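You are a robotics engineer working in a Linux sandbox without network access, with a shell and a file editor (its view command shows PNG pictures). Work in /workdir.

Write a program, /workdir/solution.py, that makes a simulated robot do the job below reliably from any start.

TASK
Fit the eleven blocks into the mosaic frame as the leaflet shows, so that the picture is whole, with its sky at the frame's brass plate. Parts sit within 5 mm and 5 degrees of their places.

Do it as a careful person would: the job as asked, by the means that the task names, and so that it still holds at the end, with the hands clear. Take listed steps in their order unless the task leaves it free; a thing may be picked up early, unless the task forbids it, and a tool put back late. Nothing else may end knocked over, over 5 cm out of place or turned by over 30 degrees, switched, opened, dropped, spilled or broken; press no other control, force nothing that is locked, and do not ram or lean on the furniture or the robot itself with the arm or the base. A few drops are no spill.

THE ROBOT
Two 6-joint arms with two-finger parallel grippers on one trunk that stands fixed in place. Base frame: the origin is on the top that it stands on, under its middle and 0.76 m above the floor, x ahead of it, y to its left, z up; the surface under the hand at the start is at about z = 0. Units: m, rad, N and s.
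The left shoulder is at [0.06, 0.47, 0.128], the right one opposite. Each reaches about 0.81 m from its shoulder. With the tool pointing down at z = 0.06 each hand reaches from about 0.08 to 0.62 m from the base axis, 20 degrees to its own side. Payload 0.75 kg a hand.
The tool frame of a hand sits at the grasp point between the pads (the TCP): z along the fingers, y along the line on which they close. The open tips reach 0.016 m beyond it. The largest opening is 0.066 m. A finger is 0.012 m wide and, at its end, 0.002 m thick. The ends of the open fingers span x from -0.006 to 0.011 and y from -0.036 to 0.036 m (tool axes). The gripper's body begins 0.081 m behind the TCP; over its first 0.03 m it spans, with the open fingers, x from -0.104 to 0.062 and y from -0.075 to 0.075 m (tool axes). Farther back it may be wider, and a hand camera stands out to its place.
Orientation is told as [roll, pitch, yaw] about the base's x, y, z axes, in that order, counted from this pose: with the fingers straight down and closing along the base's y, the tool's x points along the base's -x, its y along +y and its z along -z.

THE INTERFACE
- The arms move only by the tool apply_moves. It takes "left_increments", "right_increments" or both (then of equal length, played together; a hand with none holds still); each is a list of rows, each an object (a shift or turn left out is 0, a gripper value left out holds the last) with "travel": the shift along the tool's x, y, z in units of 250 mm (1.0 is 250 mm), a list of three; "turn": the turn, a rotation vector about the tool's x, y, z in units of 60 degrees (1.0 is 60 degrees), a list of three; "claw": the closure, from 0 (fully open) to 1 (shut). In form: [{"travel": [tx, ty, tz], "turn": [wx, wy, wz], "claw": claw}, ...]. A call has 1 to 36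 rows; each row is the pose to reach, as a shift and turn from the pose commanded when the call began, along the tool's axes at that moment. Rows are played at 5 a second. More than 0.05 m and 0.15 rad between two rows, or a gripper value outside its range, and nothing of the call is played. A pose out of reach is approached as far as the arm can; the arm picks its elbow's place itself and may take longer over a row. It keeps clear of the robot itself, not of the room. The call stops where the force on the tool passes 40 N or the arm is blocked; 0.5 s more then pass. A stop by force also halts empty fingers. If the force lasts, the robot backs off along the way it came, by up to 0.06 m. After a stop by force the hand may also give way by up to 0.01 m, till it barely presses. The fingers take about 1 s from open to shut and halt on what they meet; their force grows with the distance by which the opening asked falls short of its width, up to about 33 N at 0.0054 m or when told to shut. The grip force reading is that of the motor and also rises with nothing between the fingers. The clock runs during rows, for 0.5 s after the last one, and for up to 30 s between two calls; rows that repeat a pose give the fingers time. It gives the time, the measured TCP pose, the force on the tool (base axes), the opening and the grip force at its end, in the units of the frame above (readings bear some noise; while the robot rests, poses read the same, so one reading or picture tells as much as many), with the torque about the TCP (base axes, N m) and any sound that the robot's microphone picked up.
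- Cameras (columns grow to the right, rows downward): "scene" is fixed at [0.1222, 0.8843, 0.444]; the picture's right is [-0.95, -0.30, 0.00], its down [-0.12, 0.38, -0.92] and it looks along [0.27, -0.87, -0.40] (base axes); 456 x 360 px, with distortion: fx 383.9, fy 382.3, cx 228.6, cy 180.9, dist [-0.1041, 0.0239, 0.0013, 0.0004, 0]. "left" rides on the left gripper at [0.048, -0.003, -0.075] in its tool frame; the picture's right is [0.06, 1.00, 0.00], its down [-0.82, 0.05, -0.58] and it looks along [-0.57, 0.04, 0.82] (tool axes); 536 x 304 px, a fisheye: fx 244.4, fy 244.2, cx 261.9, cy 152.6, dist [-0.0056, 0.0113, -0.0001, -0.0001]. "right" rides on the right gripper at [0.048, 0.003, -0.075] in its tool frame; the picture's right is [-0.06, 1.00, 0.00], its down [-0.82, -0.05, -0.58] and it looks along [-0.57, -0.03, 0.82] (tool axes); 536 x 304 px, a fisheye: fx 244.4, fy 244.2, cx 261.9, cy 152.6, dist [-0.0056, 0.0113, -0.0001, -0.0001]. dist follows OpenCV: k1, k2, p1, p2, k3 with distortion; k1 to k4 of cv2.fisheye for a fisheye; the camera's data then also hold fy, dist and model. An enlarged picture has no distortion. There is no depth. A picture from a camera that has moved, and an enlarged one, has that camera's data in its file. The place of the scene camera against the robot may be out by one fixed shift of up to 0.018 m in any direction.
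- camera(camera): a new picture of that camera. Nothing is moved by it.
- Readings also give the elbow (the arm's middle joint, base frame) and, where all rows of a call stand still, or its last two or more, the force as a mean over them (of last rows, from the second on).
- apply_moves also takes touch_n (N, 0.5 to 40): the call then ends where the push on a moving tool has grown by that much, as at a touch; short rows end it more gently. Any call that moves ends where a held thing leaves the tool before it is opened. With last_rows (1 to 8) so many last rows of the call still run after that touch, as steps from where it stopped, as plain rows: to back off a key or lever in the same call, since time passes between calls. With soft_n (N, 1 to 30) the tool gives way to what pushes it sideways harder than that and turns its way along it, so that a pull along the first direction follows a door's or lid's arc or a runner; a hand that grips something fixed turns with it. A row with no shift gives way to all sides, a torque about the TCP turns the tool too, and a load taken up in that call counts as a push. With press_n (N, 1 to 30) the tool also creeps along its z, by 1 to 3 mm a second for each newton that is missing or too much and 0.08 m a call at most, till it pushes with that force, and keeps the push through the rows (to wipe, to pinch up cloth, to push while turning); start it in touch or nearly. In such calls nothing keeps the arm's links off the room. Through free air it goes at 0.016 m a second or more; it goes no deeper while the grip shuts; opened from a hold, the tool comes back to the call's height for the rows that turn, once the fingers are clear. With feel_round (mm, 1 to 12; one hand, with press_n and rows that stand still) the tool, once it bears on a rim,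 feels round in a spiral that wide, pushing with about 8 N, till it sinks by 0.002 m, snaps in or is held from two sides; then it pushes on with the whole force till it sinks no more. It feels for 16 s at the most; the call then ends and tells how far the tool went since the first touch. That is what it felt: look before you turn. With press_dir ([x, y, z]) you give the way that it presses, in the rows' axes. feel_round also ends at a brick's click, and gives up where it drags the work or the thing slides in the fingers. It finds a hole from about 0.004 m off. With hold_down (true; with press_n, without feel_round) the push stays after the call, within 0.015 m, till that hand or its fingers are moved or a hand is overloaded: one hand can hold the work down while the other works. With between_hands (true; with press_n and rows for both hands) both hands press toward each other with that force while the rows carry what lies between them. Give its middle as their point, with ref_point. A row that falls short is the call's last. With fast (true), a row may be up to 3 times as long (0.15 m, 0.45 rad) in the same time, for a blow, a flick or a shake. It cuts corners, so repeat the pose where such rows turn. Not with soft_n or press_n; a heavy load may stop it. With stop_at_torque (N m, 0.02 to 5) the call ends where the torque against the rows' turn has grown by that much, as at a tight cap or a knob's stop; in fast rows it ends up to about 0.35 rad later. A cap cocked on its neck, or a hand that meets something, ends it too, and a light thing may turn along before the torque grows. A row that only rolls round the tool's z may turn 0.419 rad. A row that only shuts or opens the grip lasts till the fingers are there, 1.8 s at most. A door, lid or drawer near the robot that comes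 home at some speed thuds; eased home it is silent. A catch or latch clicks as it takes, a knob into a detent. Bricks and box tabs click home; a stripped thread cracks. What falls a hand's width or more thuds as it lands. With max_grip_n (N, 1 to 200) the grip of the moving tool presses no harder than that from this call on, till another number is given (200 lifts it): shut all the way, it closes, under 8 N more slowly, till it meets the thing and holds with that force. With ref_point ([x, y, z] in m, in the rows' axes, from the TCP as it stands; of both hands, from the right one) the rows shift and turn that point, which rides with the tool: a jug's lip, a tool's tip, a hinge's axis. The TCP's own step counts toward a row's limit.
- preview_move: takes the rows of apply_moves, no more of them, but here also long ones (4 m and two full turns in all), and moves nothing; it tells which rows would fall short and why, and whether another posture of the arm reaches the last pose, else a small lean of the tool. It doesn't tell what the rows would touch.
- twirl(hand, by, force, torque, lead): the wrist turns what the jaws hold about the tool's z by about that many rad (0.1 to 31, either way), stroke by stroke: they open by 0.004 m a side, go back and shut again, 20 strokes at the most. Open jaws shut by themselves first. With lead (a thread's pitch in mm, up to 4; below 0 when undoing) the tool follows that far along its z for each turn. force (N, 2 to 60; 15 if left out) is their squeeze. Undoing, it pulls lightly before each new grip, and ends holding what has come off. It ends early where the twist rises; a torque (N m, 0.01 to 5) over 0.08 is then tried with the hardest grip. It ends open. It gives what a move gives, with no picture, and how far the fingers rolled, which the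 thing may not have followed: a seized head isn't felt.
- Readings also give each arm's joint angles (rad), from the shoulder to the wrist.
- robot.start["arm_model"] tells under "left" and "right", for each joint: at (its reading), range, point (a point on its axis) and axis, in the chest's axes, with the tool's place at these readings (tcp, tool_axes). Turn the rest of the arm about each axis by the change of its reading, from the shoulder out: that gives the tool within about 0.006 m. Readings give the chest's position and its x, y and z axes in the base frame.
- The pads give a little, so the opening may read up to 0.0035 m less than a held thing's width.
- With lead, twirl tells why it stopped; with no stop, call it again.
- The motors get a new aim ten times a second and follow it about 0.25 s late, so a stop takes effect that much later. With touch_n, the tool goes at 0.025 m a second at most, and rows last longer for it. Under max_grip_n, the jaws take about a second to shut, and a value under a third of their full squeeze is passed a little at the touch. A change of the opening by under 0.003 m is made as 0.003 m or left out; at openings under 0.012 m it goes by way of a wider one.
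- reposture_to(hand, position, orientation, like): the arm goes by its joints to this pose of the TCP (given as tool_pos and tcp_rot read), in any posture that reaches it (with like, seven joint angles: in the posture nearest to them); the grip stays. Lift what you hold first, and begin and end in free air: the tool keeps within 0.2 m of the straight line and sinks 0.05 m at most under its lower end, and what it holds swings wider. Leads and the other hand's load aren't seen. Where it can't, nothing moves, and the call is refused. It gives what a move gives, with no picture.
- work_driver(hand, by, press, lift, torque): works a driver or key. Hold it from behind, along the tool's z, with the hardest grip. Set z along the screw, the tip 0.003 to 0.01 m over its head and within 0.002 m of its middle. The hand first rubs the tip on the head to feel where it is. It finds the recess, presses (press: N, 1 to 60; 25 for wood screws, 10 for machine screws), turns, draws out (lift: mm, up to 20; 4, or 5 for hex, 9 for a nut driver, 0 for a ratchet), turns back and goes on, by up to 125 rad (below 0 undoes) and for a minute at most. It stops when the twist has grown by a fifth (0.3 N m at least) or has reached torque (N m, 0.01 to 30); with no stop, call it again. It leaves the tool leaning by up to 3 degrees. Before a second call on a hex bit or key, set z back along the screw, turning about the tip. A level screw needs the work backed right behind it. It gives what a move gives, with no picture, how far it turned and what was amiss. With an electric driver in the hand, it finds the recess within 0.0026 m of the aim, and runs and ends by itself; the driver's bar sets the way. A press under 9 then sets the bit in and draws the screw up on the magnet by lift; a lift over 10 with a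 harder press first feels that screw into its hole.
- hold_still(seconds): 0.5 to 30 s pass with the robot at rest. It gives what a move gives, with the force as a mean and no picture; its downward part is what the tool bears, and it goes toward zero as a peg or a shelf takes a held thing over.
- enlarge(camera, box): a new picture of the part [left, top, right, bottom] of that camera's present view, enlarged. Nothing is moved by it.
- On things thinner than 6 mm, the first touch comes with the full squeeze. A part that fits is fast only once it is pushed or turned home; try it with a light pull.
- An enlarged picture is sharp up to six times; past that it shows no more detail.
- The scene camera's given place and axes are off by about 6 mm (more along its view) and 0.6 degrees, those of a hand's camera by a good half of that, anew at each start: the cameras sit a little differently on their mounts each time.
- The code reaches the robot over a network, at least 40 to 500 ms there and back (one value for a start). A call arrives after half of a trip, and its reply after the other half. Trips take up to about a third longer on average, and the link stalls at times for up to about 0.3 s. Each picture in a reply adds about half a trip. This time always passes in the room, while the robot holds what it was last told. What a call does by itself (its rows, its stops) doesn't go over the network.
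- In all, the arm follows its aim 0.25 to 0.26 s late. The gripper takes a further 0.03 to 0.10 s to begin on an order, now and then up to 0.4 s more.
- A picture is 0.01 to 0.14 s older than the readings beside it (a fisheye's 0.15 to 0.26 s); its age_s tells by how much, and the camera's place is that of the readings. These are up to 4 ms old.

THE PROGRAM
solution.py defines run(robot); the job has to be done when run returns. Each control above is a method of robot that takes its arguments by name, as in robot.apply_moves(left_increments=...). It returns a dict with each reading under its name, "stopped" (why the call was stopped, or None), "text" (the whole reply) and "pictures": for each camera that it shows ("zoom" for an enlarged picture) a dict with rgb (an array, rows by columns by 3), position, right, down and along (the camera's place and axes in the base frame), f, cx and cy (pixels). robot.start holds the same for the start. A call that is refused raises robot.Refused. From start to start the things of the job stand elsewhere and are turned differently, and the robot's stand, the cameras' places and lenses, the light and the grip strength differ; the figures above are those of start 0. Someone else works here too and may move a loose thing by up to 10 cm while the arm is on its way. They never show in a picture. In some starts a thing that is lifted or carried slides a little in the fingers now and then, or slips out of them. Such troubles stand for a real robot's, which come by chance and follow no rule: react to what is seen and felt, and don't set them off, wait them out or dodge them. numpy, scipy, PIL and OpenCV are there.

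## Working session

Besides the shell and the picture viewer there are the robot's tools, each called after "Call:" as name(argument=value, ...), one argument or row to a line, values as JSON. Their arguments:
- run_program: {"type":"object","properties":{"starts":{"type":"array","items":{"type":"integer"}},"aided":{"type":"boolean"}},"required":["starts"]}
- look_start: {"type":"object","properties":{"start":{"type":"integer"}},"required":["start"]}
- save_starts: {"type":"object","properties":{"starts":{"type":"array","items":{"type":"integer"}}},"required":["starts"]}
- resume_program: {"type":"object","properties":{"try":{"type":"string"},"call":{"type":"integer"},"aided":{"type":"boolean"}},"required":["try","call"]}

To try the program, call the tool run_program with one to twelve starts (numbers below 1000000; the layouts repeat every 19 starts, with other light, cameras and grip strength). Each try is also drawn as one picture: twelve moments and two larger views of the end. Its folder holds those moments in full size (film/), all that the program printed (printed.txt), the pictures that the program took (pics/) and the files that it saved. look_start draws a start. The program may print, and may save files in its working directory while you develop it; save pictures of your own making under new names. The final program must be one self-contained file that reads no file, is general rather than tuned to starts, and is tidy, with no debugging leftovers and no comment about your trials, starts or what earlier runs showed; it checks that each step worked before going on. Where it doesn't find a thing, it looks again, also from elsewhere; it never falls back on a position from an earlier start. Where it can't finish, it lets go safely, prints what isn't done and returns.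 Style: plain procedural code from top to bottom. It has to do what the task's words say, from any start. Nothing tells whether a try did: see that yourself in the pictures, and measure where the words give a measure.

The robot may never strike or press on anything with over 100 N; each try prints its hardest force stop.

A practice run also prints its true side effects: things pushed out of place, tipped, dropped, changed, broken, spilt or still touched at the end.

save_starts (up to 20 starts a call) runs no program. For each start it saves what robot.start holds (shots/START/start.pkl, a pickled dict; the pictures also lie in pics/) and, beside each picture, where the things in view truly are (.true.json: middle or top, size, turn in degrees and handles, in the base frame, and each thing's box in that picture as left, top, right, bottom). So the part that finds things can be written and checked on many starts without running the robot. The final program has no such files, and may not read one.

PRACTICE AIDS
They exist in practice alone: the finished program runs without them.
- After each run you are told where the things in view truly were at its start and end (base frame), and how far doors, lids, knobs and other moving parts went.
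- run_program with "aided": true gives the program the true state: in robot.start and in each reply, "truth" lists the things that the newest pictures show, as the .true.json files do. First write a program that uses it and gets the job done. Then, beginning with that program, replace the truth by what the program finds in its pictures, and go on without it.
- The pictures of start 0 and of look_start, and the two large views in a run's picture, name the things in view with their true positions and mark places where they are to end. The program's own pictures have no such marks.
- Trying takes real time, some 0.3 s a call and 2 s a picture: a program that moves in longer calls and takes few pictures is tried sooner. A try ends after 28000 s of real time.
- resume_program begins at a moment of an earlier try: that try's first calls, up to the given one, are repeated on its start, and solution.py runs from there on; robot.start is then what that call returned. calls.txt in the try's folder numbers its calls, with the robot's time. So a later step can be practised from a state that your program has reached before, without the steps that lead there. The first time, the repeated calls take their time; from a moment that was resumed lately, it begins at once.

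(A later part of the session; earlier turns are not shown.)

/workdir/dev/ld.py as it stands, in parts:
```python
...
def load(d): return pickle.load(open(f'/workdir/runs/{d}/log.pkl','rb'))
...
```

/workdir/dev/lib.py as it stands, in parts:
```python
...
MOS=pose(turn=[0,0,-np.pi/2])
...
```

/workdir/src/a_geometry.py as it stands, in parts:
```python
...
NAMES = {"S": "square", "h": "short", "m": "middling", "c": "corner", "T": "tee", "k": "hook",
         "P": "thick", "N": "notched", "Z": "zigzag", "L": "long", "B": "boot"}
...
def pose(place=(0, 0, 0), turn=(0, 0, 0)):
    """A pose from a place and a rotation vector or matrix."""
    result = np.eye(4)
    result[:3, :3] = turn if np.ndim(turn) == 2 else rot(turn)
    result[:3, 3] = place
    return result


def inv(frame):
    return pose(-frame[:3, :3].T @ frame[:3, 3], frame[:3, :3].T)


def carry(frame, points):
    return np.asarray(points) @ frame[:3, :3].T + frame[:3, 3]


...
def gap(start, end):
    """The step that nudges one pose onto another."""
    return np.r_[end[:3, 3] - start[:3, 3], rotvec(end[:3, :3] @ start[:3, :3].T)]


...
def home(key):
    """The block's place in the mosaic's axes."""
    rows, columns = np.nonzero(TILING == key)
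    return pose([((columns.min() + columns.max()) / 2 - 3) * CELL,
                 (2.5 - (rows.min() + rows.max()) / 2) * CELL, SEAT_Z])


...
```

```bash
cd /workdir; cat src/g_task.py
```

```text
# ---------------------------------------------------------------- handling the blocks

# Where each block is pushed once it is in, east and north of its place in millimetres. That lies
# beyond what it then touches, so the blocks close up and those to come have all the room there is.
SNUG = {"S": (-3, 3), "h": (-4, 3), "m": (-5.5, 3.5), "c": (-7, -2), "T": (-4, -2), "k": (4, 4),
        "P": (5, 5), "N": (-5, 5), "Z": (0, 5), "L": (2, 5), "B": (-4, 4)}
# The blocks that go in between two others, with the one to their west and the one to their east.
BETWEEN = {"P": "mk", "N": "Tm", "Z": "NP"}


def pick(job, arm, key, grip):
    """Close in on the block, looking twice on the way, take it and lift it."""
    job.tried.append((key, grip.tool))
    make_way(job, arm)
    go(job, arm, job.blocks[key] @ grip.tool @ pose([0, 0, -0.05]), grip.opening)
    for back, reach in ((DEPTH + 0.007, 0.012), (0, 0.003)):
        moved = sight_block(job, arm, key, reach)
        scene, tool = scenery(job, job.blocks), job.blocks[key] @ grip.tool
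        if moved > reach + 0.002 or pick_cost(job, arm, scene, tool, grip, 0.0024 + grip.slack / 4) == np.inf:
            raise Setback("the %s block lies differently than was thought" % NAMES[key])
        if back:
            straight(job, arm, tool @ pose([0, 0, -back]))
    leeway = np.clip(distance(carry(tool, finger_points(grip.opening)), scene.low) / 3, 0.0008, 0.0015)
    settle(job, arm, tool @ pose([0, 0, -DEPTH - 0.004]), TIP, leeway, 3)
    inch(job, arm, tool @ pose([0, 0, -0.004]), TIP, leeway)
    settle(job, arm, tool, TIP, leeway)
    say(job, "  at grip", mm(gap(tool @ pose(TIP), tool_of(job, arm) @ pose(TIP))))  #D
    if miss(job, arm, tool, TIP)[1] > 0.0047 - grip.least:
        raise Setback("the fingers did not get down beside the %s block" % NAMES[key])
    hold = inv(squared(inv(job.blocks[key]) @ tool_of(job, arm)))
    hold[1, 3] -= carry(hold @ grip.closed, TIP)[1]
    if grip.draw:
        set_fingers(job, arm, 0, 6)
        say(job, "  soft", arm.width, job.off(key, tool_of(job, arm) @ hold)); take_view(job, arm); say(job, "  ", job.off(key, tool_of(job, arm) @ hold))  #D
        tool = shifted(tool, [-grip.draw, 0, 0.004])
        straight(job, arm, tool, 0.005)
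        job.blocks[key] = tool @ hold
        take_view(job, arm); say(job, "  drawn", arm.width, job.off(key, tool_of(job, arm) @ hold))  #D
    set_fingers(job, arm, 0)
    if abs(arm.width - grip.width + 0.0015) > 0.004:
        say(job, "  width", arm.width)  #D
        set_fingers(job, arm, grip.opening)
        raise Setback("the fingers missed the %s block" % NAMES[key])
    arm.held, arm.hold = key, hold
    del job.blocks[key]
    straight(job, arm, shifted(tool, [0, 0, 0.025]))
    sight_load(job, arm)
    job.tried.pop()


def withdraw(job, arm, key, reach):
    """Lift the hand off the block and see where the block has come to lie."""
    above = shifted(tool_of(job, arm), [0, 0, 0.025])
    inch(job, arm, shifted(above, [0, 0, -0.013]), TIP, 0.001)
    straight(job, arm, above, rest=0)
    back = above @ pose([0, 0, -0.02])
    clear = strain(job, arm, scenery(job, job.blocks), [back], finger_points(WIDEST), 0.002) < np.inf
    straight(job, arm, back if clear else above, opening=WIDEST, rest=5 if arm.width < EMPTY else 3)
    sight_block(job, arm, key, reach)


def let_go(job, arm):
    """Stop pushing, open the fingers a little and withdraw; over a neighbour's edge they open less, not to shove it."""
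    key, tool = arm.held, tool_of(job, arm)
    job.blocks[key], arm.held = resting(job, key, tool @ arm.hold), None
    job.unseen.add(key)
    deep = carry(tool, TIP)[2] < job.blocks[key][2, 3] - 0.003
    arm.way = np.zeros(6)
    play(job, arm, [arm.joints - lag(arm, arm.joints, arm.way)] * 3, min(arm.width + PLAY + 0.002 * deep, WIDEST))
    withdraw(job, arm, key, 0.006)


def drag(job, key, move):
    """Press the closed fingertips lightly on the block's top and draw it along."""
    arm, before = move.arm, carry(job.blocks[key], move.spot)
    make_way(job, arm)
    go(job, arm, move.tool @ pose([0, 0, -0.05]), WIDEST)
    moved = sight_block(job, arm, key, 0.012)
    tool = shifted(move.tool, carry(job.blocks[key], move.spot) - before)
    postures = trace(job, arm, tool, move.shift)
    if moved > 0.014 or not postures:
        raise Setback("the %s block lies differently than was thought" % NAMES[key])
    set_fingers(job, arm, 0)
    straight(job, arm, shifted(tool, [0, 0, 0.008]))
    settle(job, arm, shifted(tool, [0, 0, 0.005]), TIP, 0.0015, 2)
    follow(job, arm, np.linspace(arm.joints, postures[0], 4)[1:])
    say(job, "  pressed", mm(gap(tool @ pose(TIP), tool_of(job, arm) @ pose(TIP))), job.reply[arm.name + "_wrist_force"])  #D
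    follow(job, arm, postures[1:])
    say(job, "  dragged", mm(move.shift), mm(gap(tool @ pose(TIP), tool_of(job, arm) @ pose(TIP))), job.reply[arm.name + "_wrist_force"])  #D
    if np.linalg.norm(move.shift) > 0.02:
        job.blocks[key] = shifted(job.blocks[key], move.shift)
    withdraw(job, arm, key, 0.012)


def foot_of(arm):
    return carry(arm.hold, [0, 0, -THICK])


def let_fall(job, arm):
    """Open the fingers and draw them away behind the block, which is then to be looked for."""
    key, tool = arm.held, tool_of(job, arm)
    place = tool @ arm.hold
    take_view(job, arm); say(job, "  before", mm(carry(place, block_points(key))[:, 2].min()), job.off(key, place))  #D
    job.lost[key], arm.held = place[:3, 3], None
    set_fingers(job, arm, min(arm.width + 0.012, WIDEST))
    take_view(job, arm); say(job, "  opened", job.off(key, place))  #D
    straight(job, arm, shifted(tool, [*-0.03 * place[:2, 2], 0.008]))
    take_view(job, arm); say(job, "  drawn", job.off(key, place))  #D
    straight(job, arm, shifted(tool_of(job, arm), [0, 0, 0.025]))


def set_down(job, arm, tool):
    """Put the held block down where it is when the tool has this pose."""
    place = tool @ arm.hold
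    go(job, arm, shifted(tool, [0, 0, HOVER]))
    sight_load(job, arm)
    straight(job, arm, shifted(place, [0, 0, 0.007]) @ inv(arm.hold))
    sink(job, arm, place @ inv(arm.hold), foot_of(arm), 0.004, 0)
    if is_upright(inv(arm.hold)):
        let_go(job, arm)
    else:
        let_fall(job, arm)


def put_aside(job, arm):
    """Set the held block down on the nearest free place from which it can be taken again, else where it is."""
    key, tool, scene = arm.held, tool_of(job, arm), scenery(job, job.blocks)
    grip, load = new_grip(TIP, np.eye(3), arm.width, 0), load_of(key, arm.hold, arm.width)
    for most, stage in product((0.5, 3), stages(key, scene, [tool @ arm.hold])):
        goal = release(key, stage, inv(arm.hold))
        if (pick_cost(job, arm, scene, goal, grip) < most and can_grip(job, key, stage, job.blocks, 0.5)
                and route(job, arm, scene, tool, shifted(goal, [0, 0, HOVER]), load)):
            break
    else:
        goal = resting(job, key, tool @ arm.hold) @ inv(arm.hold)
    set_down(job, arm, goal)


# ---------------------------------------------------------------- fitting a block

def near_home(job, key, east, north, up, yaw=0):
    """The block's pose in the room when it is this far from its place."""
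    return job.mosaic @ home(key) @ pose([east, north, up], [0, 0, yaw])


def offset(job, key):
    """How far the block lies from its place: east, north, up and turns about these."""
    return gap(home(key), inv(job.mosaic) @ job.blocks[key])


def inward_of(key):
    """The way, east and north, that leads the block away from the rims that it lies against."""
    rows, columns = np.nonzero(TILING == key)
    return np.array([int(0 in columns) - int(6 in columns), int(5 in rows) - int(0 in rows)])


def entry(job, key):
    """East, north and yaw at which the block best passes its neighbours, its room there and the tightest way."""
    solids = np.vstack([boxes(GROUND)] + [block_boxes(other, job.blocks[other]) for other in job.seated])
    points = at_height(np.vstack([outline(key), walk(outline(key), 0.003)[0]]), -THICK / 2)
    liked = np.r_[3.5 * inward_of(key), 0]

    def room(shift):
        return distances(carry(near_home(job, key, *shift[:2] * MM, 0, shift[2] / 50), points), solids) / MM

    best = minimize(lambda shift: np.exp(-room(shift) / 0.7).sum() + 0.03 * ((shift - liked) ** 2 * [1, 1, 4]).sum(),
                    np.zeros(3), method="Powell").x
    tightest = min(np.eye(3)[:2], key=lambda way: max(room(best + 1.5 * way).min(), room(best - 1.5 * way).min()))
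    return best * [MM, MM, 1 / 50], room(best).min() * MM, tightest


def sight_both(job, arm):
    """Look at the held block and the frame; gives the height of the block's highest corner over the floor."""
    view = sight_load(job, arm)
    if view is None:
        raise Setback("the %s block is not seen in the hand" % NAMES[arm.held])
    job.frame_seen = sight_frame(job, arm, view)
    if not job.frame_seen: say(job, "SETBACK", "(frame not seen)")  #D
    say(job, "   NOW", mm(gap(home(arm.held) @ pose([0, 0, -THICK]), inv(job.mosaic) @ tool_of(job, arm) @ arm.hold @ pose([0, 0, -THICK]))), "off", job.off(arm.held, tool_of(job, arm) @ arm.hold))  #D
    return carry(tool_of(job, arm) @ arm.hold, at_height(outline(arm.held), -THICK))[:, 2].max() - FLOOR_Z


def pass_neighbours(job, arm, attempt):
    """Lower the held block's foot between the blocks that lie in the frame; gives east, north and yaw."""
    key = arm.held
    for height in (0.005, None):
        sight_both(job, arm)
        if height and not job.frame_seen and attempt == 0:
            trace_frame(job)
            raise Setback("the frame is not where it was")
        shift, room, tightest = entry(job, key)
        leeway = np.clip(room / 2, 0.0007, 0.002)
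        say(job, "  entry", mm(shift), "room", mm(room), tightest)  #D
        shift[:2] += 0.0007 * (attempt > 1) * np.array([np.cos(2.4 * attempt), np.sin(2.4 * attempt)])
        tool = near_home(job, key, *shift[:2], THICK, shift[2]) @ inv(arm.hold)
        if height:
            settle(job, arm, raised(arm, tool, height), foot_of(arm), max(leeway, 0.001))
    if not sink(job, arm, tool, foot_of(arm), leeway, 0.005):
        say(job, "  rub")  #D
        rub = [near_home(job, key, *(shift + tightest * size * MM)[:2], THICK - 0.005, shift[2]) @ inv(arm.hold)
               for size in (0, 2.5, -2.5, 3.5, -3.5, 0)]
        follow(job, arm, line(job, arm, rub, 0.002) or [arm.joints])
    if sight_both(job, arm) > THICK - 0.0015 and room < 0.01:
        raise Setback("the %s block caught on a neighbour" % NAMES[key])
    return shift


def pass_rim(job, arm, attempt, east, north, yaw):
    """Push the held block clear of the rim, which is lower, and take it down as far as the fingers can go."""
    key, inward = arm.held, inward_of(arm.held)
    clear = np.maximum((2.5 + min(attempt, 3) / 2) * MM, inward * [east, north])
    east, north = np.where(inward, clear * inward, [east, north])
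    tool = near_home(job, key, east, north, RIM_Z - FLOOR_Z, 0 if inward.any() else yaw) @ inv(arm.hold)
    fingers, scene = carry(inv(arm.hold), finger_points(arm.width + PLAY + 0.003)), scenery(job, job.blocks)
    rise = next((z for z in np.arange(0.002, 0.012, 0.0005)
                 if distance(carry(near_home(job, key, 0, 0, z), fingers), scene.low) > 0), 0.012)
    say(job, "  rise", mm(rise))  #D
    sink(job, arm, tool, foot_of(arm), 0.0015, RIM_Z - FLOOR_Z - rise)
    if sight_both(job, arm) > max(rise + 0.004, 0.008):
        raise Setback("the %s block caught on the rim" % NAMES[key])
    return rise


def insert(job, arm):
    key = arm.held
    attempt, job.attempts[key] = job.attempts[key], job.attempts[key] + 1
    go(job, arm, near_home(job, key, 0, 0, HOVER) @ inv(arm.hold))
    rise = pass_rim(job, arm, attempt, *pass_neighbours(job, arm, attempt))
    settle(job, arm, near_home(job, key, *np.array(SNUG[key]) * MM, rise) @ inv(arm.hold), foot_of(arm), 0.0015, 3)
    let_go(job, arm)


def make_room(job, key):
    """If the two blocks that this one goes between lie close, draw one of them aside; tells whether it did."""
    if key not in BETWEEN or key != waiting(job)[0] or job.shoves[key] > job.attempts[key] // 2 + 1:
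        return False
    spots = [CELLS[other][np.argmin(np.linalg.norm(CELLS[other] + gap(home(key), home(other))[:2], axis=1))]
             for other in BETWEEN[key]]
    west, east = (offset(job, other)[0] - offset(job, other)[5] * spot[1] for other, spot in zip(BETWEEN[key], spots))
    say(job, "  between", mm(west), mm(east))  #D
    if east - west > 0.0015:
        return False
    job.shoves[key] += 1
    which = int(east + west < 0)
    shift = job.mosaic[:3, 0] * ((0.008 - east) if which else (-0.008 - west))
    move = stroke(job, BETWEEN[key][which], [spots[which]], shift)
    if move:
        drag(job, BETWEEN[key][which], move)
    return bool(move)


def is_seated(job, key):
    """Whether the block was seen in its place; one that rests on the rim or a neighbour is 10 mm higher or more."""
    off, top = offset(job, key), carry(job.blocks[key], at_height(outline(key), 0))[:, 2].max() - SEAT_Z
    if np.hypot(*off[:2]) < 0.05 and key not in job.seated: say(job, "SEAT", key, mm(off), mm(top))  #D
    return (key not in job.unseen and is_nearly_seated(job, key) and np.hypot(*off[:2]) < 0.007 and abs(off[5]) < 0.08
            and top < (0.0045 if tilt_of(job.blocks[key]) > CANTED else 0.0065))


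def is_nearly_seated(job, key):
    off = offset(job, key)
    return np.hypot(*off[:2]) < 0.014 and abs(off[5]) < 0.2 and off[2] < 0.013 and tilt_of(job.blocks[key]) < ASKEW


def confirm(job, key):
    """Note the block as seated if it is seen to be so; one that seems nearly so gets a look of its own first."""
    if key in job.blocks and is_nearly_seated(job, key) and not is_seated(job, key):
        inspect(job, [key])
    if key in job.blocks and is_seated(job, key):
        job.seated.append(key)


def press_home(job, key):
    """A stroke that presses on the block where it stands highest and draws it to its place, or None."""
    spots = sorted(SPOTS[key], key=lambda spot: -round(carry(job.blocks[key], [*spot, 0])[2] / 0.004))
    shift = np.r_[0.004 * inward_of(key) - offset(job, key)[:2], -max(offset(job, key)[2], 0) / 2]
    return stroke(job, key, spots[:3], job.mosaic[:3, :3] @ shift)


# ---------------------------------------------------------------- the job

def take_on(job, key, arm, grip, stage):
    """Carry out a plan: take the block and put it down on its way, or fit it."""
    pick(job, arm, key, grip)
    if stage is not None:
        set_down(job, arm, release(key, stage, inv(arm.hold)))
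    elif can_seat(job, arm):
        insert(job, arm)


def carry_on(job, arm, key):
    """Go on with the block that a hand still holds: try again to fit it, or put it down to take it anew."""
    if sight_load(job, arm) and arm.held == key and job.attempts[key] % 4 < 3 and can_seat(job, arm):
        insert(job, arm)
    else:
        job.attempts[arm.held] += 1
        put_aside(job, arm)


def move_on(job, key):
    """Fit a loose block, or do what has to come first: make room for it, draw it along or put it somewhere handier."""
    nearly = is_nearly_seated(job, key)
    if not nearly and make_room(job, key):
        return
    job.presses[key] += nearly
    steps = None if nearly and job.presses[key] % 3 else plan(job, key, grips(key, job.blocks[key]))
    if not steps and not nearly:
        look_closer(job, key)
        steps = plan(job, key, grips(key, job.blocks[key])) or plan(job, key, skew_grips(job, key))
    if steps:
        take_on(job, key, *steps)
        return
    move = press_home(job, key) if nearly else way_out(job, key)
    if move is None:
        forget(job, key)
        raise Setback("the %s block can be neither gripped nor drawn" % NAMES[key])
    drag(job, key, move)


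def free(job, key):
    """Bring the block out if it lies tight against the furniture, where the least nudge would shut it in."""
    for arm in job.arms:
        if arm.held:
            put_aside(job, arm)
    if not search(job, [key], job.lost.get(key)) or can_grip(job, key, job.blocks[key], {}, 0.5):
        return True
    move_on(job, key)
    return False


def advance(job, key):
    """Take the block that is due one step on; tells whether it is due no longer."""
    for arm in job.arms:
        if arm.held:
            carry_on(job, arm, key)
            return False
    if not search(job, [key], job.lost.get(key)):
        raise Setback("the %s block was not found" % NAMES[key])
    confirm(job, key)
    if key in job.blocks and waiting(job)[:1] == [key]:
        move_on(job, key)
    return waiting(job)[:1] != [key]


def check_whole(job):
    """Look over the finished picture, one half with each hand; only blocks that lie flat in place stay seated."""
    keys = sorted(job.seated, key=lambda key: job.blocks[key][1, 3])
    for half in (keys[:6], keys[6:]):
        half = [key for key in half if key in job.blocks]
        inspect(job, half)
        for key in sorted(half, key=lambda key: key not in job.blocks or not is_seated(job, key)):
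            confirm(job, key)
    return not waiting(job)


def stand_by(job):
    """Bring both hands to their own sides, where their moves begin."""
    for arm in job.arms:
        reposture(job, arm, parked(arm))
    return True


def clear_hand(job, arm):
    if arm.held:
        put_aside(job, arm)
    park(job, arm)
    return True


def recover(job):
    """After a setback, get the hands clear and note a block that has left them."""
    for arm in job.arms:
        tool = tool_of(job, arm)
        back_off(job, arm)
        if arm.held and arm.width < EMPTY:
            job.lost[arm.held], arm.held = (tool @ arm.hold)[:3, 3], None


def persist(job, tries, step, *subject):
    """Repeat a step till it tells that it is done, recovering from whatever goes wrong; tells whether it got done."""
    for _ in range(tries):
        try:
            if job.shaken:
                recover(job)
            job.shaken = False
            if step(job, *subject):
                return True
        except Exception as trouble:  # a setback, a refused call or a fit that broke down
            say(job, "SETBACK", trouble if isinstance(trouble, Setback) else __import__("traceback").format_exc())  #D
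            job.shaken, job.trouble = True, str(trouble)
    return False


def assemble(job):
    """Do the job; tells whether the picture was seen to be whole."""
    if not (persist(job, 2, stand_by) and persist(job, 4, calibrate)):
        return False
    persist(job, 2, search, list(NAMES))
    for key in list(job.blocks):
        persist(job, 5, free, key)
    for _ in range(4 * len(NAMES)):
        if not waiting(job):
            if persist(job, 1, check_whole):
                return True
        elif not persist(job, 30, advance, waiting(job)[0]):
            return False
    return False


def run(robot):
    job = SimpleNamespace(
        robot=robot, arms=[new_arm(robot.start, "left", 1), new_arm(robot.start, "right", -1)],
        room=ROUGH_ROOM, mosaic=np.eye(4), doubt=None, frame_seen=False,
        blocks={}, seated=[], unseen=set(), lost={}, tried=[],
        attempts=Counter(), shoves=Counter(), presses=Counter(), shaken=False, trouble="none")
    debug(job)  #D
    whole = assemble(job)
    for arm in job.arms:
        if not persist(job, 3, clear_hand, arm):
            print("Not done: the %s hand is not clear." % arm.name)
    if whole:
        print("The picture is whole.")
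    else:
        print("Not done: the picture was not seen whole. Blocks not in place: %s. Last trouble: %s."
              % (", ".join(NAMES[key] for key in waiting(job)) or "none", job.trouble))
    say(job, "END", "".join(job.seated), worst(job)); pickle.dump(job.log, open("log.pkl", "wb"))  #D
```

```bash
cd /workdir; cat src/0_debug.py; cat dev/t61.py; cat dev/t54.py; cat dev/sv.py; sed -n 1,30p dev/ld.py
```

```text
import pickle, time  #D
def mm(v): return "[" + " ".join("%.1f" % (1000 * a) for a in np.ravel(v)) + "]"  #D
def say(job, *words):  #D
    if not hasattr(job, "log"): return print(*words)  #D
    with open("say.txt", "a") as out: print("%d %.0fs" % (job.calls, job.reply["t"]), *words, file=out)  #D
    if words[0] in ("SETBACK", "END") and tuple(map(str, words)) != getattr(job, "said", None): job.said = tuple(map(str, words)); print(job.calls, *words)  #D
def debug(job):  #D
    job.log, job.calls, job.reply, robot = [], 0, job.robot.start, job.robot  #D
    last = [robot.start]  #D
    class Spy:  #D
        start, Refused = robot.start, getattr(robot, "Refused", Exception)  #D
        def __getattr__(self, name):  #D
            def call(**args):  #D
                last[0] = getattr(robot, name)(**args); return last[0]  #D
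            return call  #D
    job.robot = Spy()  #D
    job.truth = lambda: {t["name"]: t for t in last[0].get("truth", [])}  #D
    def off(key, place):  #D
        t, f = job.truth().get(NAMES[key] + " mosaic block"), {t["name"]: t for t in robot.start.get("truth", [])}.get("mosaic frame")  #D
        if not t or not f or place is None: return "-"  #D
        return mm(carry(place, [0, 0, -0.01]) - t["centre"] + [*f["centre"][:2], 0]) + " yaw %.1f tilt %.1f/%s" % (np.degrees(wrapped(yaw_of(place) - np.radians(t["yaw"]))), np.degrees(tilt_of(place)), t["tilt"])  #D
    job.off = off  #D
def worst(job):  #D
    o = np.array([offset(job, k) for k in job.seated] or [np.zeros(6)])  #D
    return "worst %.1f mm %.1f deg" % (1000 * np.hypot(o[:, 0], o[:, 1]).max(), np.degrees(np.abs(o[:, 5]).max()))  #D
from lib import *
for d in sorted(glob.glob('../runs/%s_*'%sys.argv[1])):
    d=os.path.basename(d);F0=None;last=None;out=[];seat=0
    for e in load(d):
        if e['tag']=='view' and 'mosaic frame' in e['truth']:
            F=np.array(e['truth']['mosaic frame']['centre'][:2])*1000
            if last is not None and np.abs(F-last).max()>.5: out.append('%d:%s%s(%.0f,%.0f)'%(e['call'],[k for k in NAMES if k not in e['seated']][:1][0] if len(e['seated'])<11 else '-','*' if e['held'] else '',*(F-last)))
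            last=F
    print(d,*out)
from lib import *
for d in sorted(glob.glob('../runs/%s_*'%sys.argv[1])):
    d=os.path.basename(d);T={};F0=None
    for e in load(d):
        if e['tag']=='view':
            T.update(e['truth'])
            if F0 is None and 'mosaic frame' in T:F0=T['mosaic frame']
    F=T['mosaic frame'];M=pose([*F['centre'][:2],0],[0,0,np.radians(F['yaw'])])
    errs={k:(carry(inv(M),T[NAMES[k]+' mosaic block']['centre'])[:2]-home(k)[:2,3])*1000 for k in NAMES}
    w=sorted(errs,key=lambda k:-np.hypot(*errs[k]))[:3]
    print(d,'drift',mm(np.array(F['centre'][:2])-F0['centre'][:2]),F['yaw'],' '.join('%s(%.0f,%.0f)'%(k,*errs[k]) for k in w),'yaw',max(abs(T[NAMES[k]+' mosaic block']['yaw']-F['yaw']) for k in NAMES))
from lib import *
L=load(sys.argv[1]);calls=[int(a) for a in sys.argv[2:] if '-' not in a]+[c for a in sys.argv[2:] if '-' in a for c in range(int(a.split('-')[0]),int(a.split('-')[1])+1)]
ims=[shown(e) for e in L if e['tag']=='view' and e['call'] in calls]
cols=min(4,len(ims));sheet(ims,cols,'../v/a.png',min(1,1700/536/cols))
import pickle,numpy as np,cv2,sys
np.set_printoptions(precision=4,suppress=True,linewidth=170)
def load(d): return pickle.load(open(f'/workdir/runs/{d}/log.pkl','rb'))
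def sheet(ims,cols,path,scale=1):
    h=max(i.shape[0] for i in ims);w=max(i.shape[1] for i in ims)
    rows=(len(ims)+cols-1)//cols
    o=np.zeros((rows*h,cols*w,3),np.uint8)
    for k,i in enumerate(ims): o[k//cols*h:k//cols*h+i.shape[0],k%cols*w:k%cols*w+i.shape[1]]=i
    if scale!=1:o=cv2.resize(o,None,fx=scale,fy=scale,interpolation=cv2.INTER_AREA if scale<1 else cv2.INTER_CUBIC)
    cv2.imwrite(path,o[...,::-1])
```

```bash
cd /workdir; cat src/e_look.py
```

```text
# ---------------------------------------------------------------- looking

CLEAR, SURE, LIKELY, POSSIBLE, FAINT = 0.85, 0.7, 0.6, 0.5, 0.4
SEATED_SLACK = np.array([0.001, 0.001, 0.0002, 0.003, 0.003, 0.02])
LEVEL_SLACK = np.array([0.005, 0.005, 0.005, 0.004, 0.004, 0.1])
TILTED_SLACK = np.array([0.005, 0.005, 0.0007, 0.004, 0.004, 0.02])
HELD_SLACK = np.array([0.003, 0.003, 0.003, 0.02, 0.02, 0.03])
ROUGH_ROOM = pose([0.33, -0.04, 0])  # where the room's origin, under the frame's middle, is sought first


def take_view(job, arm):
    """An enlarged picture from the hand, without the fingers and what lies outside the camera's own picture."""
    lens = job.robot.start["pictures"][arm.name]
    rows = len(lens["rgb"])
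    box = [int(lens["cx"] - 165), 0, int(lens["cx"] + 165), rows]
    picture = job.robot.enlarge(camera=arm.name, box=box)["pictures"]["zoom"]
    arm.joints = inverse(arm, read_camera(picture) @ inv(arm.told_mount))
    view = new_view(picture, tool_of(job, arm) @ arm.mount)
    hide_fingers(view, arm.mount, arm.width)
    v, u = (np.indices(view.hidden.shape) - view.centre[::-1, None, None]) / view.f
    slant = np.hypot(u, v) + 1e-9
    view.hidden[np.abs(lens["cy"] + lens["f"] * np.arctan(slant) * v / slant - rows / 2) > rows / 2] = 1
    job.calls += 1; view.entry = dict(tag="view", call=job.calls, hand=arm.name, picture=picture, camera=view.camera, mount=arm.mount, width=arm.width, joints=arm.joints, offsets=arm.offsets, room=job.room, held=arm.held, hold=arm.hold, blocks=dict(job.blocks), seated=list(job.seated), truth=job.truth(), found={}); job.log.append(view.entry)  #D
    return view


def viewpoint(target, angles, back):
    return pose(target, Rotation.from_euler("xyz", angles).as_matrix() @ DOWN) @ pose([0, 0, -back])


def covers_of(job, key):
    return {other: job.blocks[other] for other in job.blocks if other != key}


def sight_frame(job, arm, view, reaches=(0.004, 0.012)):
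    """Find the camera's place from the frame and the blocks in it, and theirs in turn; tells whether it could."""
    covers = {key: job.blocks[key] for key in job.blocks if key not in job.seated}
    if arm.held:
        covers[arm.held] = tool_of(job, arm) @ arm.hold
    places = dict({key: levelled(job.blocks[key], SEAT_Z) for key in job.seated}, frame=job.mosaic)
    slacks = dict({key: SEATED_SLACK for key in job.seated}, frame=FIXED)
    results = []
    for reach in reaches:
        pixels = reach * view.f / (1.2 * (view.camera[2, 3] - SEAT_Z))
        results.append(fit(view, places, slacks, np.r_[np.geomspace(max(pixels, 6), 3, 6), 2.5],
                           reach * np.array([0.7, 0.7, 0.7, 3, 3, 3]), covers=covers))
        if results[-1].agreement > SURE:
            break
    result = max(results, key=lambda each: each.agreement)
    say(job, "   frame", *["%.2f" % r.agreement for r in results], round(result.support["frame"][BORDER], 2), round(result.share["frame"], 2), mm(np.diag(result.doubt) ** 0.5), "moved", mm(gap(tool_of(job, arm), result.camera @ inv(arm.mount)))); view.entry["frame_fit"] = result  #D
    if result.agreement < POSSIBLE:
        return False
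    view.camera = result.camera
    learn(job, arm, result.camera @ inv(arm.mount), result.doubt)
    for key in list(job.seated):
        if result.share[key] > 0.25 and result.support[key][PRINT] > POSSIBLE:
            job.blocks[key] = result.places[key]
        elif result.share[key] > 0.6 and max(result.support[key]) < 0.2:
            say(job, "SETBACK", "(%s is gone)" % key)  #D
            forget(job, key)
    return True


def park(job, arm):
    if np.abs(arm.joints - parked(arm)).max() > 0.1:
        go(job, arm, tool_of(job, arm, parked(arm)), None if arm.held else WIDEST)


def make_way(job, arm):
    park(job, job.arms[1 - job.arms.index(arm)])


def look_at(job, arm, target, back):
    """A view of a spot from as nearly above as the arm can get, or None."""
    make_way(job, arm)
    scene, load = scenery(job, job.blocks), finger_points(WIDEST)
    leans = sorted(np.mgrid[-2:3, -2:3].reshape(2, -1).T * 0.22, key=np.linalg.norm)
    for roll, pitch in leans:
        goal = viewpoint(target, [roll, pitch, 0], back)
        joints = posture(job, arm, goal)
        if (joints is not None and (margins(joints) > [0.015, 0.1, 0.18, 0.3, 0.1, 0.1]).all()
                and min(room_for(job, arm, scene, joints, load)) > 0.015):
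            go(job, arm, goal, WIDEST)
            return take_view(job, arm)
    return None


def survey(job, arm):
    """Views of the middle of the table from one spot after another, each with the point that it is aimed at."""
    for x, y in ((-0.07, 0), (-0.12, 0), (-0.07, 0.06), (-0.07, -0.06),
                 (0, 0), (-0.07, 0.13), (-0.07, -0.13), (-0.17, 0)):
        view = look_at(job, arm, [x, y, FLOOR_Z], 0.2)
        if view:
            yield view, np.array([x + 0.07, y, RIM_Z])


def seek_mount(job, arm):
    """Find the camera's place on the hand, with one thing after another behind the fingers till they show clearly."""
    best = (None, LIKELY)
    for view, _ in survey(job, arm):
        best = max(best, find_mount(view, arm.told_mount, arm.width), key=score_of)
        if best[1] > CLEAR:
            break
    if best[0] is None:
        raise Setback("the %s camera did not find its fingers" % arm.name)
    say(job, "mount", arm.name, round(best[1], 2), mm(gap(arm.told_mount, best[0])))  #D
    arm.mount = best[0]


def seek_frame(job, arm):
    for view, middle in survey(job, arm):
        frame = find_frame(view, middle, 0.25)
        if frame is not None:
            return frame
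    raise Setback("the %s camera did not find the frame" % arm.name)


def calibrate(job):
    """Find the frame with each hand, and from closer views of it the errors of the arm's joints."""
    job.room = ROUGH_ROOM
    job.doubt = np.diag([0.1, 0.1, 0.001, 0.001, 0.001, 0.02] + ([0.04] * 5 + [0.06]) * 2) ** 2
    for arm in job.arms:
        arm.offsets, arm.fix = np.zeros(6), np.zeros(6)
    for arm in job.arms:
        seek_mount(job, arm)
        frame, seen = seek_frame(job, arm), []
        job.mosaic = pose(turn=[0, 0, np.round(yaw_of(frame) / (np.pi / 2)) * np.pi / 2])
        learn(job, arm, job.mosaic @ inv(frame) @ tool_of(job, arm), np.diag([0.002] * 3 + [0.007] * 3) ** 2)
        for x, y, roll, yaw in ((-0.06, 0.05, 0, -1.5), (-0.05, 0, -0.45, 0.9), (0.02, 0.17, 0.2, -1.7)):
            goal = viewpoint([x, y * arm.side, FLOOR_Z], [roll * arm.side, 0, yaw * arm.side], 0.11)
            if route(job, arm, scenery(job, job.blocks), tool_of(job, arm), goal, finger_points(WIDEST)):
                go(job, arm, goal)
                seen.append(sight_frame(job, arm, take_view(job, arm), (0.012, 0.025)))
        say(job, "calibrated", arm.name, seen, mm(arm.offsets), mm(gap(np.eye(4), job.room)))  #D
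        if sum(seen) <= len(seen) / 2:
            raise Setback("the %s camera's views of the frame do not agree" % arm.name)
    return True


def trace_frame(job):
    """Look for the frame anew and, if it has been moved, note its new place and that of the blocks in it."""
    frame = levelled(seek_frame(job, next(arm for arm in job.arms if not arm.held)), 0)
    if np.linalg.norm(gap(job.mosaic, frame) * [1, 1, 0, 0, 0, 0.1]) > 0.008:
        say(job, "SETBACK", "(frame moved)", mm(gap(job.mosaic, frame)))  #D
        for key in job.seated:
            job.blocks[key] = frame @ inv(job.mosaic) @ job.blocks[key]
        job.mosaic = frame


def prefer_level(view, key, found, starts, covers):
    """Glare can feign a tilt: gives a level place and its score instead of those found, if it is nearly as good."""
    level = max((track_block(view, key, levelled(start), LEVEL_SLACK, 0.003, covers) for start in starts),
                key=score_of)
    return level if level[1] > found[1] - 0.035 else found


def is_free(job, key, place):
    """Whether nothing else is known to be at this place of the block."""
    scene = scenery(job, covers_of(job, key))
    return distance(carry(place, at_height(CELLS[key], -0.003)), np.vstack([scene.low, scene.tall])) > 0


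def look_round(job, arm, key, hints, fallen):
    """Look from all sides at a block that is not level; gives the best place that the hints lead to, and its score."""
    spot, covers = np.r_[carry(hints[0], [0, 0, -THICK / 2])[:2], 0.03], covers_of(job, key)
    views = [look_at(job, arm, spot + [x, y, 0], 0.15)
             for x, y in ((-0.01, 0), (-0.04, 0.12), (-0.14, 0), (-0.04, -0.12))]
    views = [view for view in views if view]
    if fallen and views:
        hints = hints[:4] + [place for place, _ in find_tumbled(views[0], key, spot, covers)[:8]]
    found = [triangulate(views, key, place, covers) for place in hints]
    say(job, "round", key, len(views), *["%.2f %s;" % (s, job.off(key, p)) for p, s in sorted(found, key=score_of, reverse=True)[:3]])  #D
    return max(found, key=score_of)


def spot_block(job, arm, view, key, middle, fallen):
    """The block's likeliest place round middle, and its score; one that has fallen may lie high or any way up."""
    place, score = find_block(view, key, middle, 0.22)
    if fallen and score < SURE:
        place, score = max((place, score), find_block(view, key, middle + [0, 0, 0.027], 0.22), key=score_of)
    place = prefer_level(view, key, (place, score), [place], {})[0]
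    hints = [place] if score > POSSIBLE and tilt_of(place) > TILTED else []
    if fallen and score < SURE:
        tumbled = find_tumbled(view, key, middle - [0.02, 0, 0], covers_of(job, key))
        hints += [hint for hint, mark in tumbled if mark > LIKELY]
    hints = [hint for hint in hints if is_free(job, key, hint)]
    closer = look_round(job, arm, key, hints, fallen) if hints else (place, 0)
    return closer if closer[1] > (POSSIBLE if tilt_of(place) > TILTED else score) else (place, score)


def search(job, keys, near=None):
    """Look over the table, from the given place outward, till these blocks are found; tells whether they are.

    A doubtful find gets a closer look, and stands only if no view gives a better one and no other block lies there.
    """
    spots = [(x, y, 0.21) for y in (-0.3, 0.3) for x in (-0.07, 0.05)] + [(-0.19, -0.3, 0.21), (0.14, -0.27, 0.28)]
    spots += [(x, y, 0.21) for y in (0.3, -0.1, 0.1, -0.42, 0.42) for x in (-0.2, -0.11, -0.01, 0.08)]
    if near is not None:
        spots = [(near[0] + x, near[1], 0.2) for x in (-0.02, -0.11, 0.06)] + sorted(
            spots, key=lambda spot: np.hypot(spot[0] - near[0], spot[1] - near[1]))
    finds = {key: [] for key in keys}

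    def best_find(key):
        return max([find for find in finds[key] if is_free(job, key, find[0])] + [(None, POSSIBLE)], key=score_of)

    for count, (x, y, back) in enumerate(spots):
        wanted = [key for key in keys if key not in job.blocks
                  and best_find(key)[1] < (SURE if count < 5 and near is None else LIKELY)]
        if not wanted:
            break
        arm = job.arms[int(carry(job.room, [x, y, 0])[1] < 0)]
        view = look_at(job, arm, [x, y, 0.03], back)
        for key in wanted if view else ():
            place, score = spot_block(job, arm, view, key, np.array([x + 0.04, y, 0.028]), near is not None)
            if score > POSSIBLE: say(job, "found" if score > SURE else "doubtful", key, round(score, 2), "off", job.off(key, place)); view.entry["found"][key] = place  #D
            if score > SURE:
                job.blocks[key] = place
            elif score > best_find(key)[1] and is_free(job, key, place):
                finds[key].append((place, score))
                if score < LIKELY:
                    spots.insert(max(count + 1, 4), (place[0, 3] - 0.02, place[1, 3], 0.15))
    for key in sorted(keys, key=lambda key: -best_find(key)[1]):
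        if key not in job.blocks and best_find(key)[0] is not None:
            job.blocks[key] = best_find(key)[0]
    return all(key in job.blocks for key in keys)


def locate(job, view, key, reach):
    """A block's place near the one noted, and its score; a view without its print tells little of height and tilt."""
    before, covers = job.blocks[key], covers_of(job, key)
    job.unseen.discard(key)
    found = track_block(view, key, before, reach=reach, covers=covers)
    if tilt_of(before) > TILTED and not shows_print(view, before):
        starts = at_height(np.mgrid[-1:2, -1:2].reshape(2, -1).T * reach / 2, 0)
        kept = max((track_block(view, key, shifted(before, start), TILTED_SLACK, 0.003, covers) for start in starts),
                   key=score_of)
        if kept[1] > max(found[1] - 0.15, POSSIBLE) or tilt_of(before) > ASKEW:
            return kept
    if found[1] < SURE:
        found = max(found, find_block(view, key, before[:3, 3], 0.12), key=score_of)
    elif tilt_of(before) > CANTED and np.linalg.norm(found[0][:3, 2] - before[:3, 2]) < CANTED / 2:
        return found  # two views agree on the tilt
    return prefer_level(view, key, found, [found[0], before], covers)


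def sight_block(job, arm, key, reach):
    """Look at a block near the hand and note where it and those beside it are now; tells how far it seems moved."""
    view, before = take_view(job, arm), job.blocks[key]
    if np.abs(carry(inv(job.mosaic), before[:3, 3])[:2]).max() < 0.11:
        sight_frame(job, arm, view)
    place, score = locate(job, view, key, reach)
    say(job, "  sight", key, round(score, 2), "moved", mm(gap(before, place)), "off", job.off(key, place)); view.entry["found"][key] = place  #D
    if score < (POSSIBLE if tilt_of(before) < ASKEW else FAINT):
        forget(job, key)
        raise Setback("the %s block is not where it was" % NAMES[key])
    job.blocks[key] = place
    for other, was in covers_of(job, key).items():
        if other not in job.seated and np.linalg.norm(gap(was, place)[:3]) < 0.13:
            now, score = track_block(view, other, was, reach=max(reach, 0.006), covers=covers_of(job, other))
            if score > SURE:
                job.blocks[other] = now
                view.entry["found"][other] = now  #D
    return np.abs(gap(before, place)[:3]).max()


def look_closer(job, key):
    """Note the block's place from nearby, which is truer than from afar."""
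    middle = carry(job.blocks[key], [0, 0, -THICK / 2])
    arm = job.arms[int(carry(job.room, middle)[1] < 0)]
    if any(look_at(job, arm, middle + [x, 0, 0], back) for x, back in ((-0.02, 0.07), (-0.04, 0.08), (-0.05, 0.11))):
        sight_block(job, arm, key, 0.012)


def forget(job, key):
    job.lost[key] = job.blocks.pop(key)[:3, 3]
    job.seated = [other for other in job.seated if other != key]


def inspect(job, keys):
    """Look at these blocks in the frame from above, with the hand that is nearer."""
    x, y, _ = np.mean([job.blocks[key][:3, 3] for key in keys], 0)
    arm = job.arms[int(carry(job.room, [x, y, 0])[1] < 0)]
    view = look_at(job, arm, [x / 2 - 0.05, y / 2, SEAT_Z], 0.11)
    job.seated = [key for key in job.seated if key not in keys]
    if view is None or not sight_frame(job, arm, view, (0.004, 0.012, 0.025)):
        trace_frame(job)
        raise Setback("the frame is not where it was")
    for key in keys:
        job.blocks[key], score = locate(job, view, key, 0.005)
        say(job, "  inspect", key, round(score, 2), "off", job.off(key, job.blocks[key])); view.entry["found"][key] = job.blocks[key]  #D
        if score < POSSIBLE:
            forget(job, key)


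def sight_load(job, arm):
    """Check that the block is still held and note how it sits between the fingers; gives the view if that shows it."""
    key = arm.held
    if arm.width < EMPTY:
        raise Setback("the %s block has left the hand" % NAMES[key])
    if not is_upright(inv(arm.hold)):
        return None
    view, tool = take_view(job, arm), tool_of(job, arm)
    place, score = track_block(view, key, tool @ arm.hold, HELD_SLACK, 0.003)
    if score < SURE:
        place, score = max([(place, score)] + [
            track_block(view, key, tool @ pose(TIP, [0, pitch, 0]) @ pose([0, 0, 0.003] - TIP) @ arm.hold, reach=0.008)
            for pitch in (0, -0.2, 0.2, -0.45, 0.45)], key=score_of)
    say(job, "   load", key, round(score, 2), "width", arm.width, "slid", mm(gap(arm.hold, inv(tool) @ place)), "off", job.off(key, place)); view.entry["found"][key] = place  #D
    if score < POSSIBLE:
        return None
    arm.hold = inv(tool) @ place
    return view
```

```bash
cd /workdir/dev; cat > t70.py <<'E'
from lib import *
d=sys.argv[1];a,b=int(sys.argv[2]),int(sys.argv[3]);keys=sys.argv[4]
T={}
for e in load(d):
    if e['tag']=='view':
        T.update(e['truth'])
        if a<=e['call']<=b and 'frame_fit' in e and 'mosaic frame' in T:
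            F=T['mosaic frame'];M=pose([*F['centre'][:2],0],[0,0,np.radians(F['yaw'])])
            s=''
            for k in keys:
                t=T[NAMES[k]+' mosaic block'];tr=(carry(inv(M),t['centre'])[:2]-home(k)[:2,3])*1000
                P=e['frame_fit'].places.get(k, e['found'].get(k))
                es=gap(home(k),inv(MOS)@P)*1000 if P is not None else np.zeros(6)
                s+=' %s t(%.0f,%.0f,z%.0f,%.0f) e(%.1f,%.1f,%.1f)'%(k,*tr,t['centre'][2]*1000,t['yaw']-F['yaw'],es[0],es[1],es[5]*.0573)
            print(e['call'],F['centre'][:2],F['yaw'],s)
E
python3 t70.py 051_start479 340 790 TmPN | awk 'NR%3==1' | cut -c1-220; python3 sv.py 051_start479 412 431 555 635
```

```text
342 [0.351, 0.001] -90.0  T t(0,-3,z31,0) e(-0.6,-3.8,0.3) m t(-2,0,z31,0) e(-2.5,0.5,0.2) P t(-1,-4,z55,0) e(-1.7,-4.7,0.1) N t(-230,-45,z19,2) e(0.0,0.0,0.0)
359 [0.351, 0.0] -90.0  T t(-1,-4,z31,0) e(-0.4,-4.3,0.3) m t(-3,0,z31,0) e(-2.1,0.1,0.3) P t(1,1,z31,0) e(1.6,0.8,0.4) N t(-231,-45,z19,2) e(0.0,0.0,0.0)
400 [0.351, 0.0] -90.0  T t(-1,-4,z31,0) e(-0.8,-2.6,-0.3) m t(0,0,z31,3) e(0.6,0.2,2.6) P t(1,1,z31,0) e(1.6,1.3,0.3) N t(-2,-4,z62,0) e(-3.2,-1.9,0.1)
416 [0.351, 0.0] -90.0  T t(-0,-3,z31,0) e(-0.3,-2.6,-0.2) m t(0,0,z31,2) e(1.1,0.3,2.2) P t(1,1,z31,0) e(1.8,1.4,0.2) N t(1,1,z64,0) e(1.2,0.8,-0.2)
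435 [0.351, 0.0] -90.0  T t(-0,-3,z31,0) e(0.1,-2.5,-0.1) m t(0,0,z31,2) e(1.0,0.3,2.2) P t(1,1,z31,0) e(1.8,1.5,0.2) N t(0,0,z66,0) e(-0.2,0.6,-0.3)
471 [0.351, 0.0] -90.0  T t(-0,-3,z31,0) e(0.4,-2.2,-0.1) m t(0,0,z31,2) e(1.0,0.3,2.2) P t(1,1,z31,0) e(1.8,1.5,0.2) N t(-3,-1,z57,0) e(-2.2,-1.0,-0.6)
489 [0.351, 0.0] -90.0  T t(-0,-5,z31,-1) e(0.0,-3.9,-1.2) m t(1,0,z31,2) e(1.1,0.4,2.2) P t(1,1,z31,0) e(1.7,1.6,0.1) N t(0,1,z65,0) e(-0.1,1.5,-0.2)
506 [0.351, 0.0] -90.0  T t(-0,-5,z31,0) e(0.0,-4.6,0.1) m t(2,0,z31,1) e(2.0,0.8,1.0) P t(1,1,z31,0) e(1.8,1.7,0.2) N t(0,0,z65,0) e(0.5,1.0,-0.2)
543 [0.351, 0.0] -90.0  T t(-1,-6,z31,0) e(-0.4,-5.4,-0.6) m t(2,0,z31,1) e(2.2,0.6,0.8) P t(1,1,z31,0) e(1.9,1.6,0.4) N t(-2,-1,z63,0) e(-1.7,-1.1,-0.1)
559 [0.351, 0.0] -90.0  T t(-0,-6,z31,0) e(-0.1,-5.2,-0.3) m t(2,0,z31,0) e(2.3,0.9,0.4) P t(1,1,z31,0) e(1.8,1.7,0.3) N t(-1,3,z66,0) e(-0.8,3.0,0.0)
573 [0.351, 0.0] -90.0  T t(-0,-6,z31,0) e(0.2,-4.8,-0.2) m t(2,0,z31,0) e(2.4,1.0,0.3) P t(1,1,z31,0) e(1.8,1.7,0.2) N t(-2,1,z65,0) e(-1.1,1.9,-0.2)
606 [0.351, 0.0] -90.0  T t(-0,-5,z31,0) e(0.5,-4.4,-0.2) m t(2,0,z31,0) e(2.6,0.9,0.3) P t(1,1,z31,0) e(1.9,1.7,0.3) N t(-2,-2,z64,0) e(-1.0,-2.3,-0.2)
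623 [0.351, 0.0] -90.0  T t(1,-5,z31,0) e(1.0,-4.2,0.0) m t(2,0,z31,0) e(2.5,1.0,0.3) P t(1,1,z31,0) e(1.9,1.7,0.3) N t(-1,1,z64,0) e(-0.8,1.6,-0.3)
639 [0.351, 0.0] -90.0  T t(1,-5,z31,0) e(1.6,-4.0,0.2) m t(2,0,z31,0) e(2.6,1.0,0.3) P t(2,1,z31,0) e(1.9,1.7,0.2) N t(0,1,z65,0) e(0.0,1.3,-0.2)
664 [0.351, 0.0] -90.0  T t(2,-4,z31,0) e(2.4,-3.2,0.5) m t(2,0,z31,0) e(1.8,1.4,0.5) P t(2,1,z31,0) e(1.7,2.1,0.7) N t(-138,46,z19,0) e(-139.2,46.8,0.2)
690 [0.351, 0.0] -90.0  T t(-0,-4,z31,0) e(-0.2,-3.7,0.0) m t(2,0,z31,0) e(2.3,1.1,0.3) P t(2,1,z31,0) e(1.9,1.7,0.6) N t(2,-1,z54,1) e(2.3,-0.6,1.2)
704 [0.351, 0.0] -90.0  T t(-0,-4,z31,0) e(0.0,-3.3,-0.0) m t(2,0,z31,0) e(2.6,1.0,0.1) P t(2,1,z31,0) e(1.9,1.6,0.5) N t(1,0,z54,1) e(1.3,0.2,0.7)
721 [0.351, 0.0] -90.0  T t(-0,-4,z31,0) e(0.3,-3.0,0.1) m t(2,0,z31,0) e(2.6,1.0,0.1) P t(2,1,z31,0) e(1.9,1.6,0.3) N t(2,0,z56,1) e(2.2,0.5,0.8)
759 [0.351, 0.0] -90.0  T t(1,-3,z31,0) e(0.6,-2.7,-0.0) m t(2,0,z31,0) e(2.6,1.0,0.2) P t(2,1,z31,0) e(1.9,1.6,0.4) N t(2,-1,z56,1) e(2.6,-0.7,1.0)
777 [0.351, 0.001] -90.0  T t(0,1,z31,0) e(-0.2,0.6,0.3) m t(3,0,z31,0) e(2.4,0.5,-0.0) P t(2,1,z31,0) e(1.5,1.2,-0.0) N t(1,1,z31,0) e(1.0,0.5,-0.1)
```

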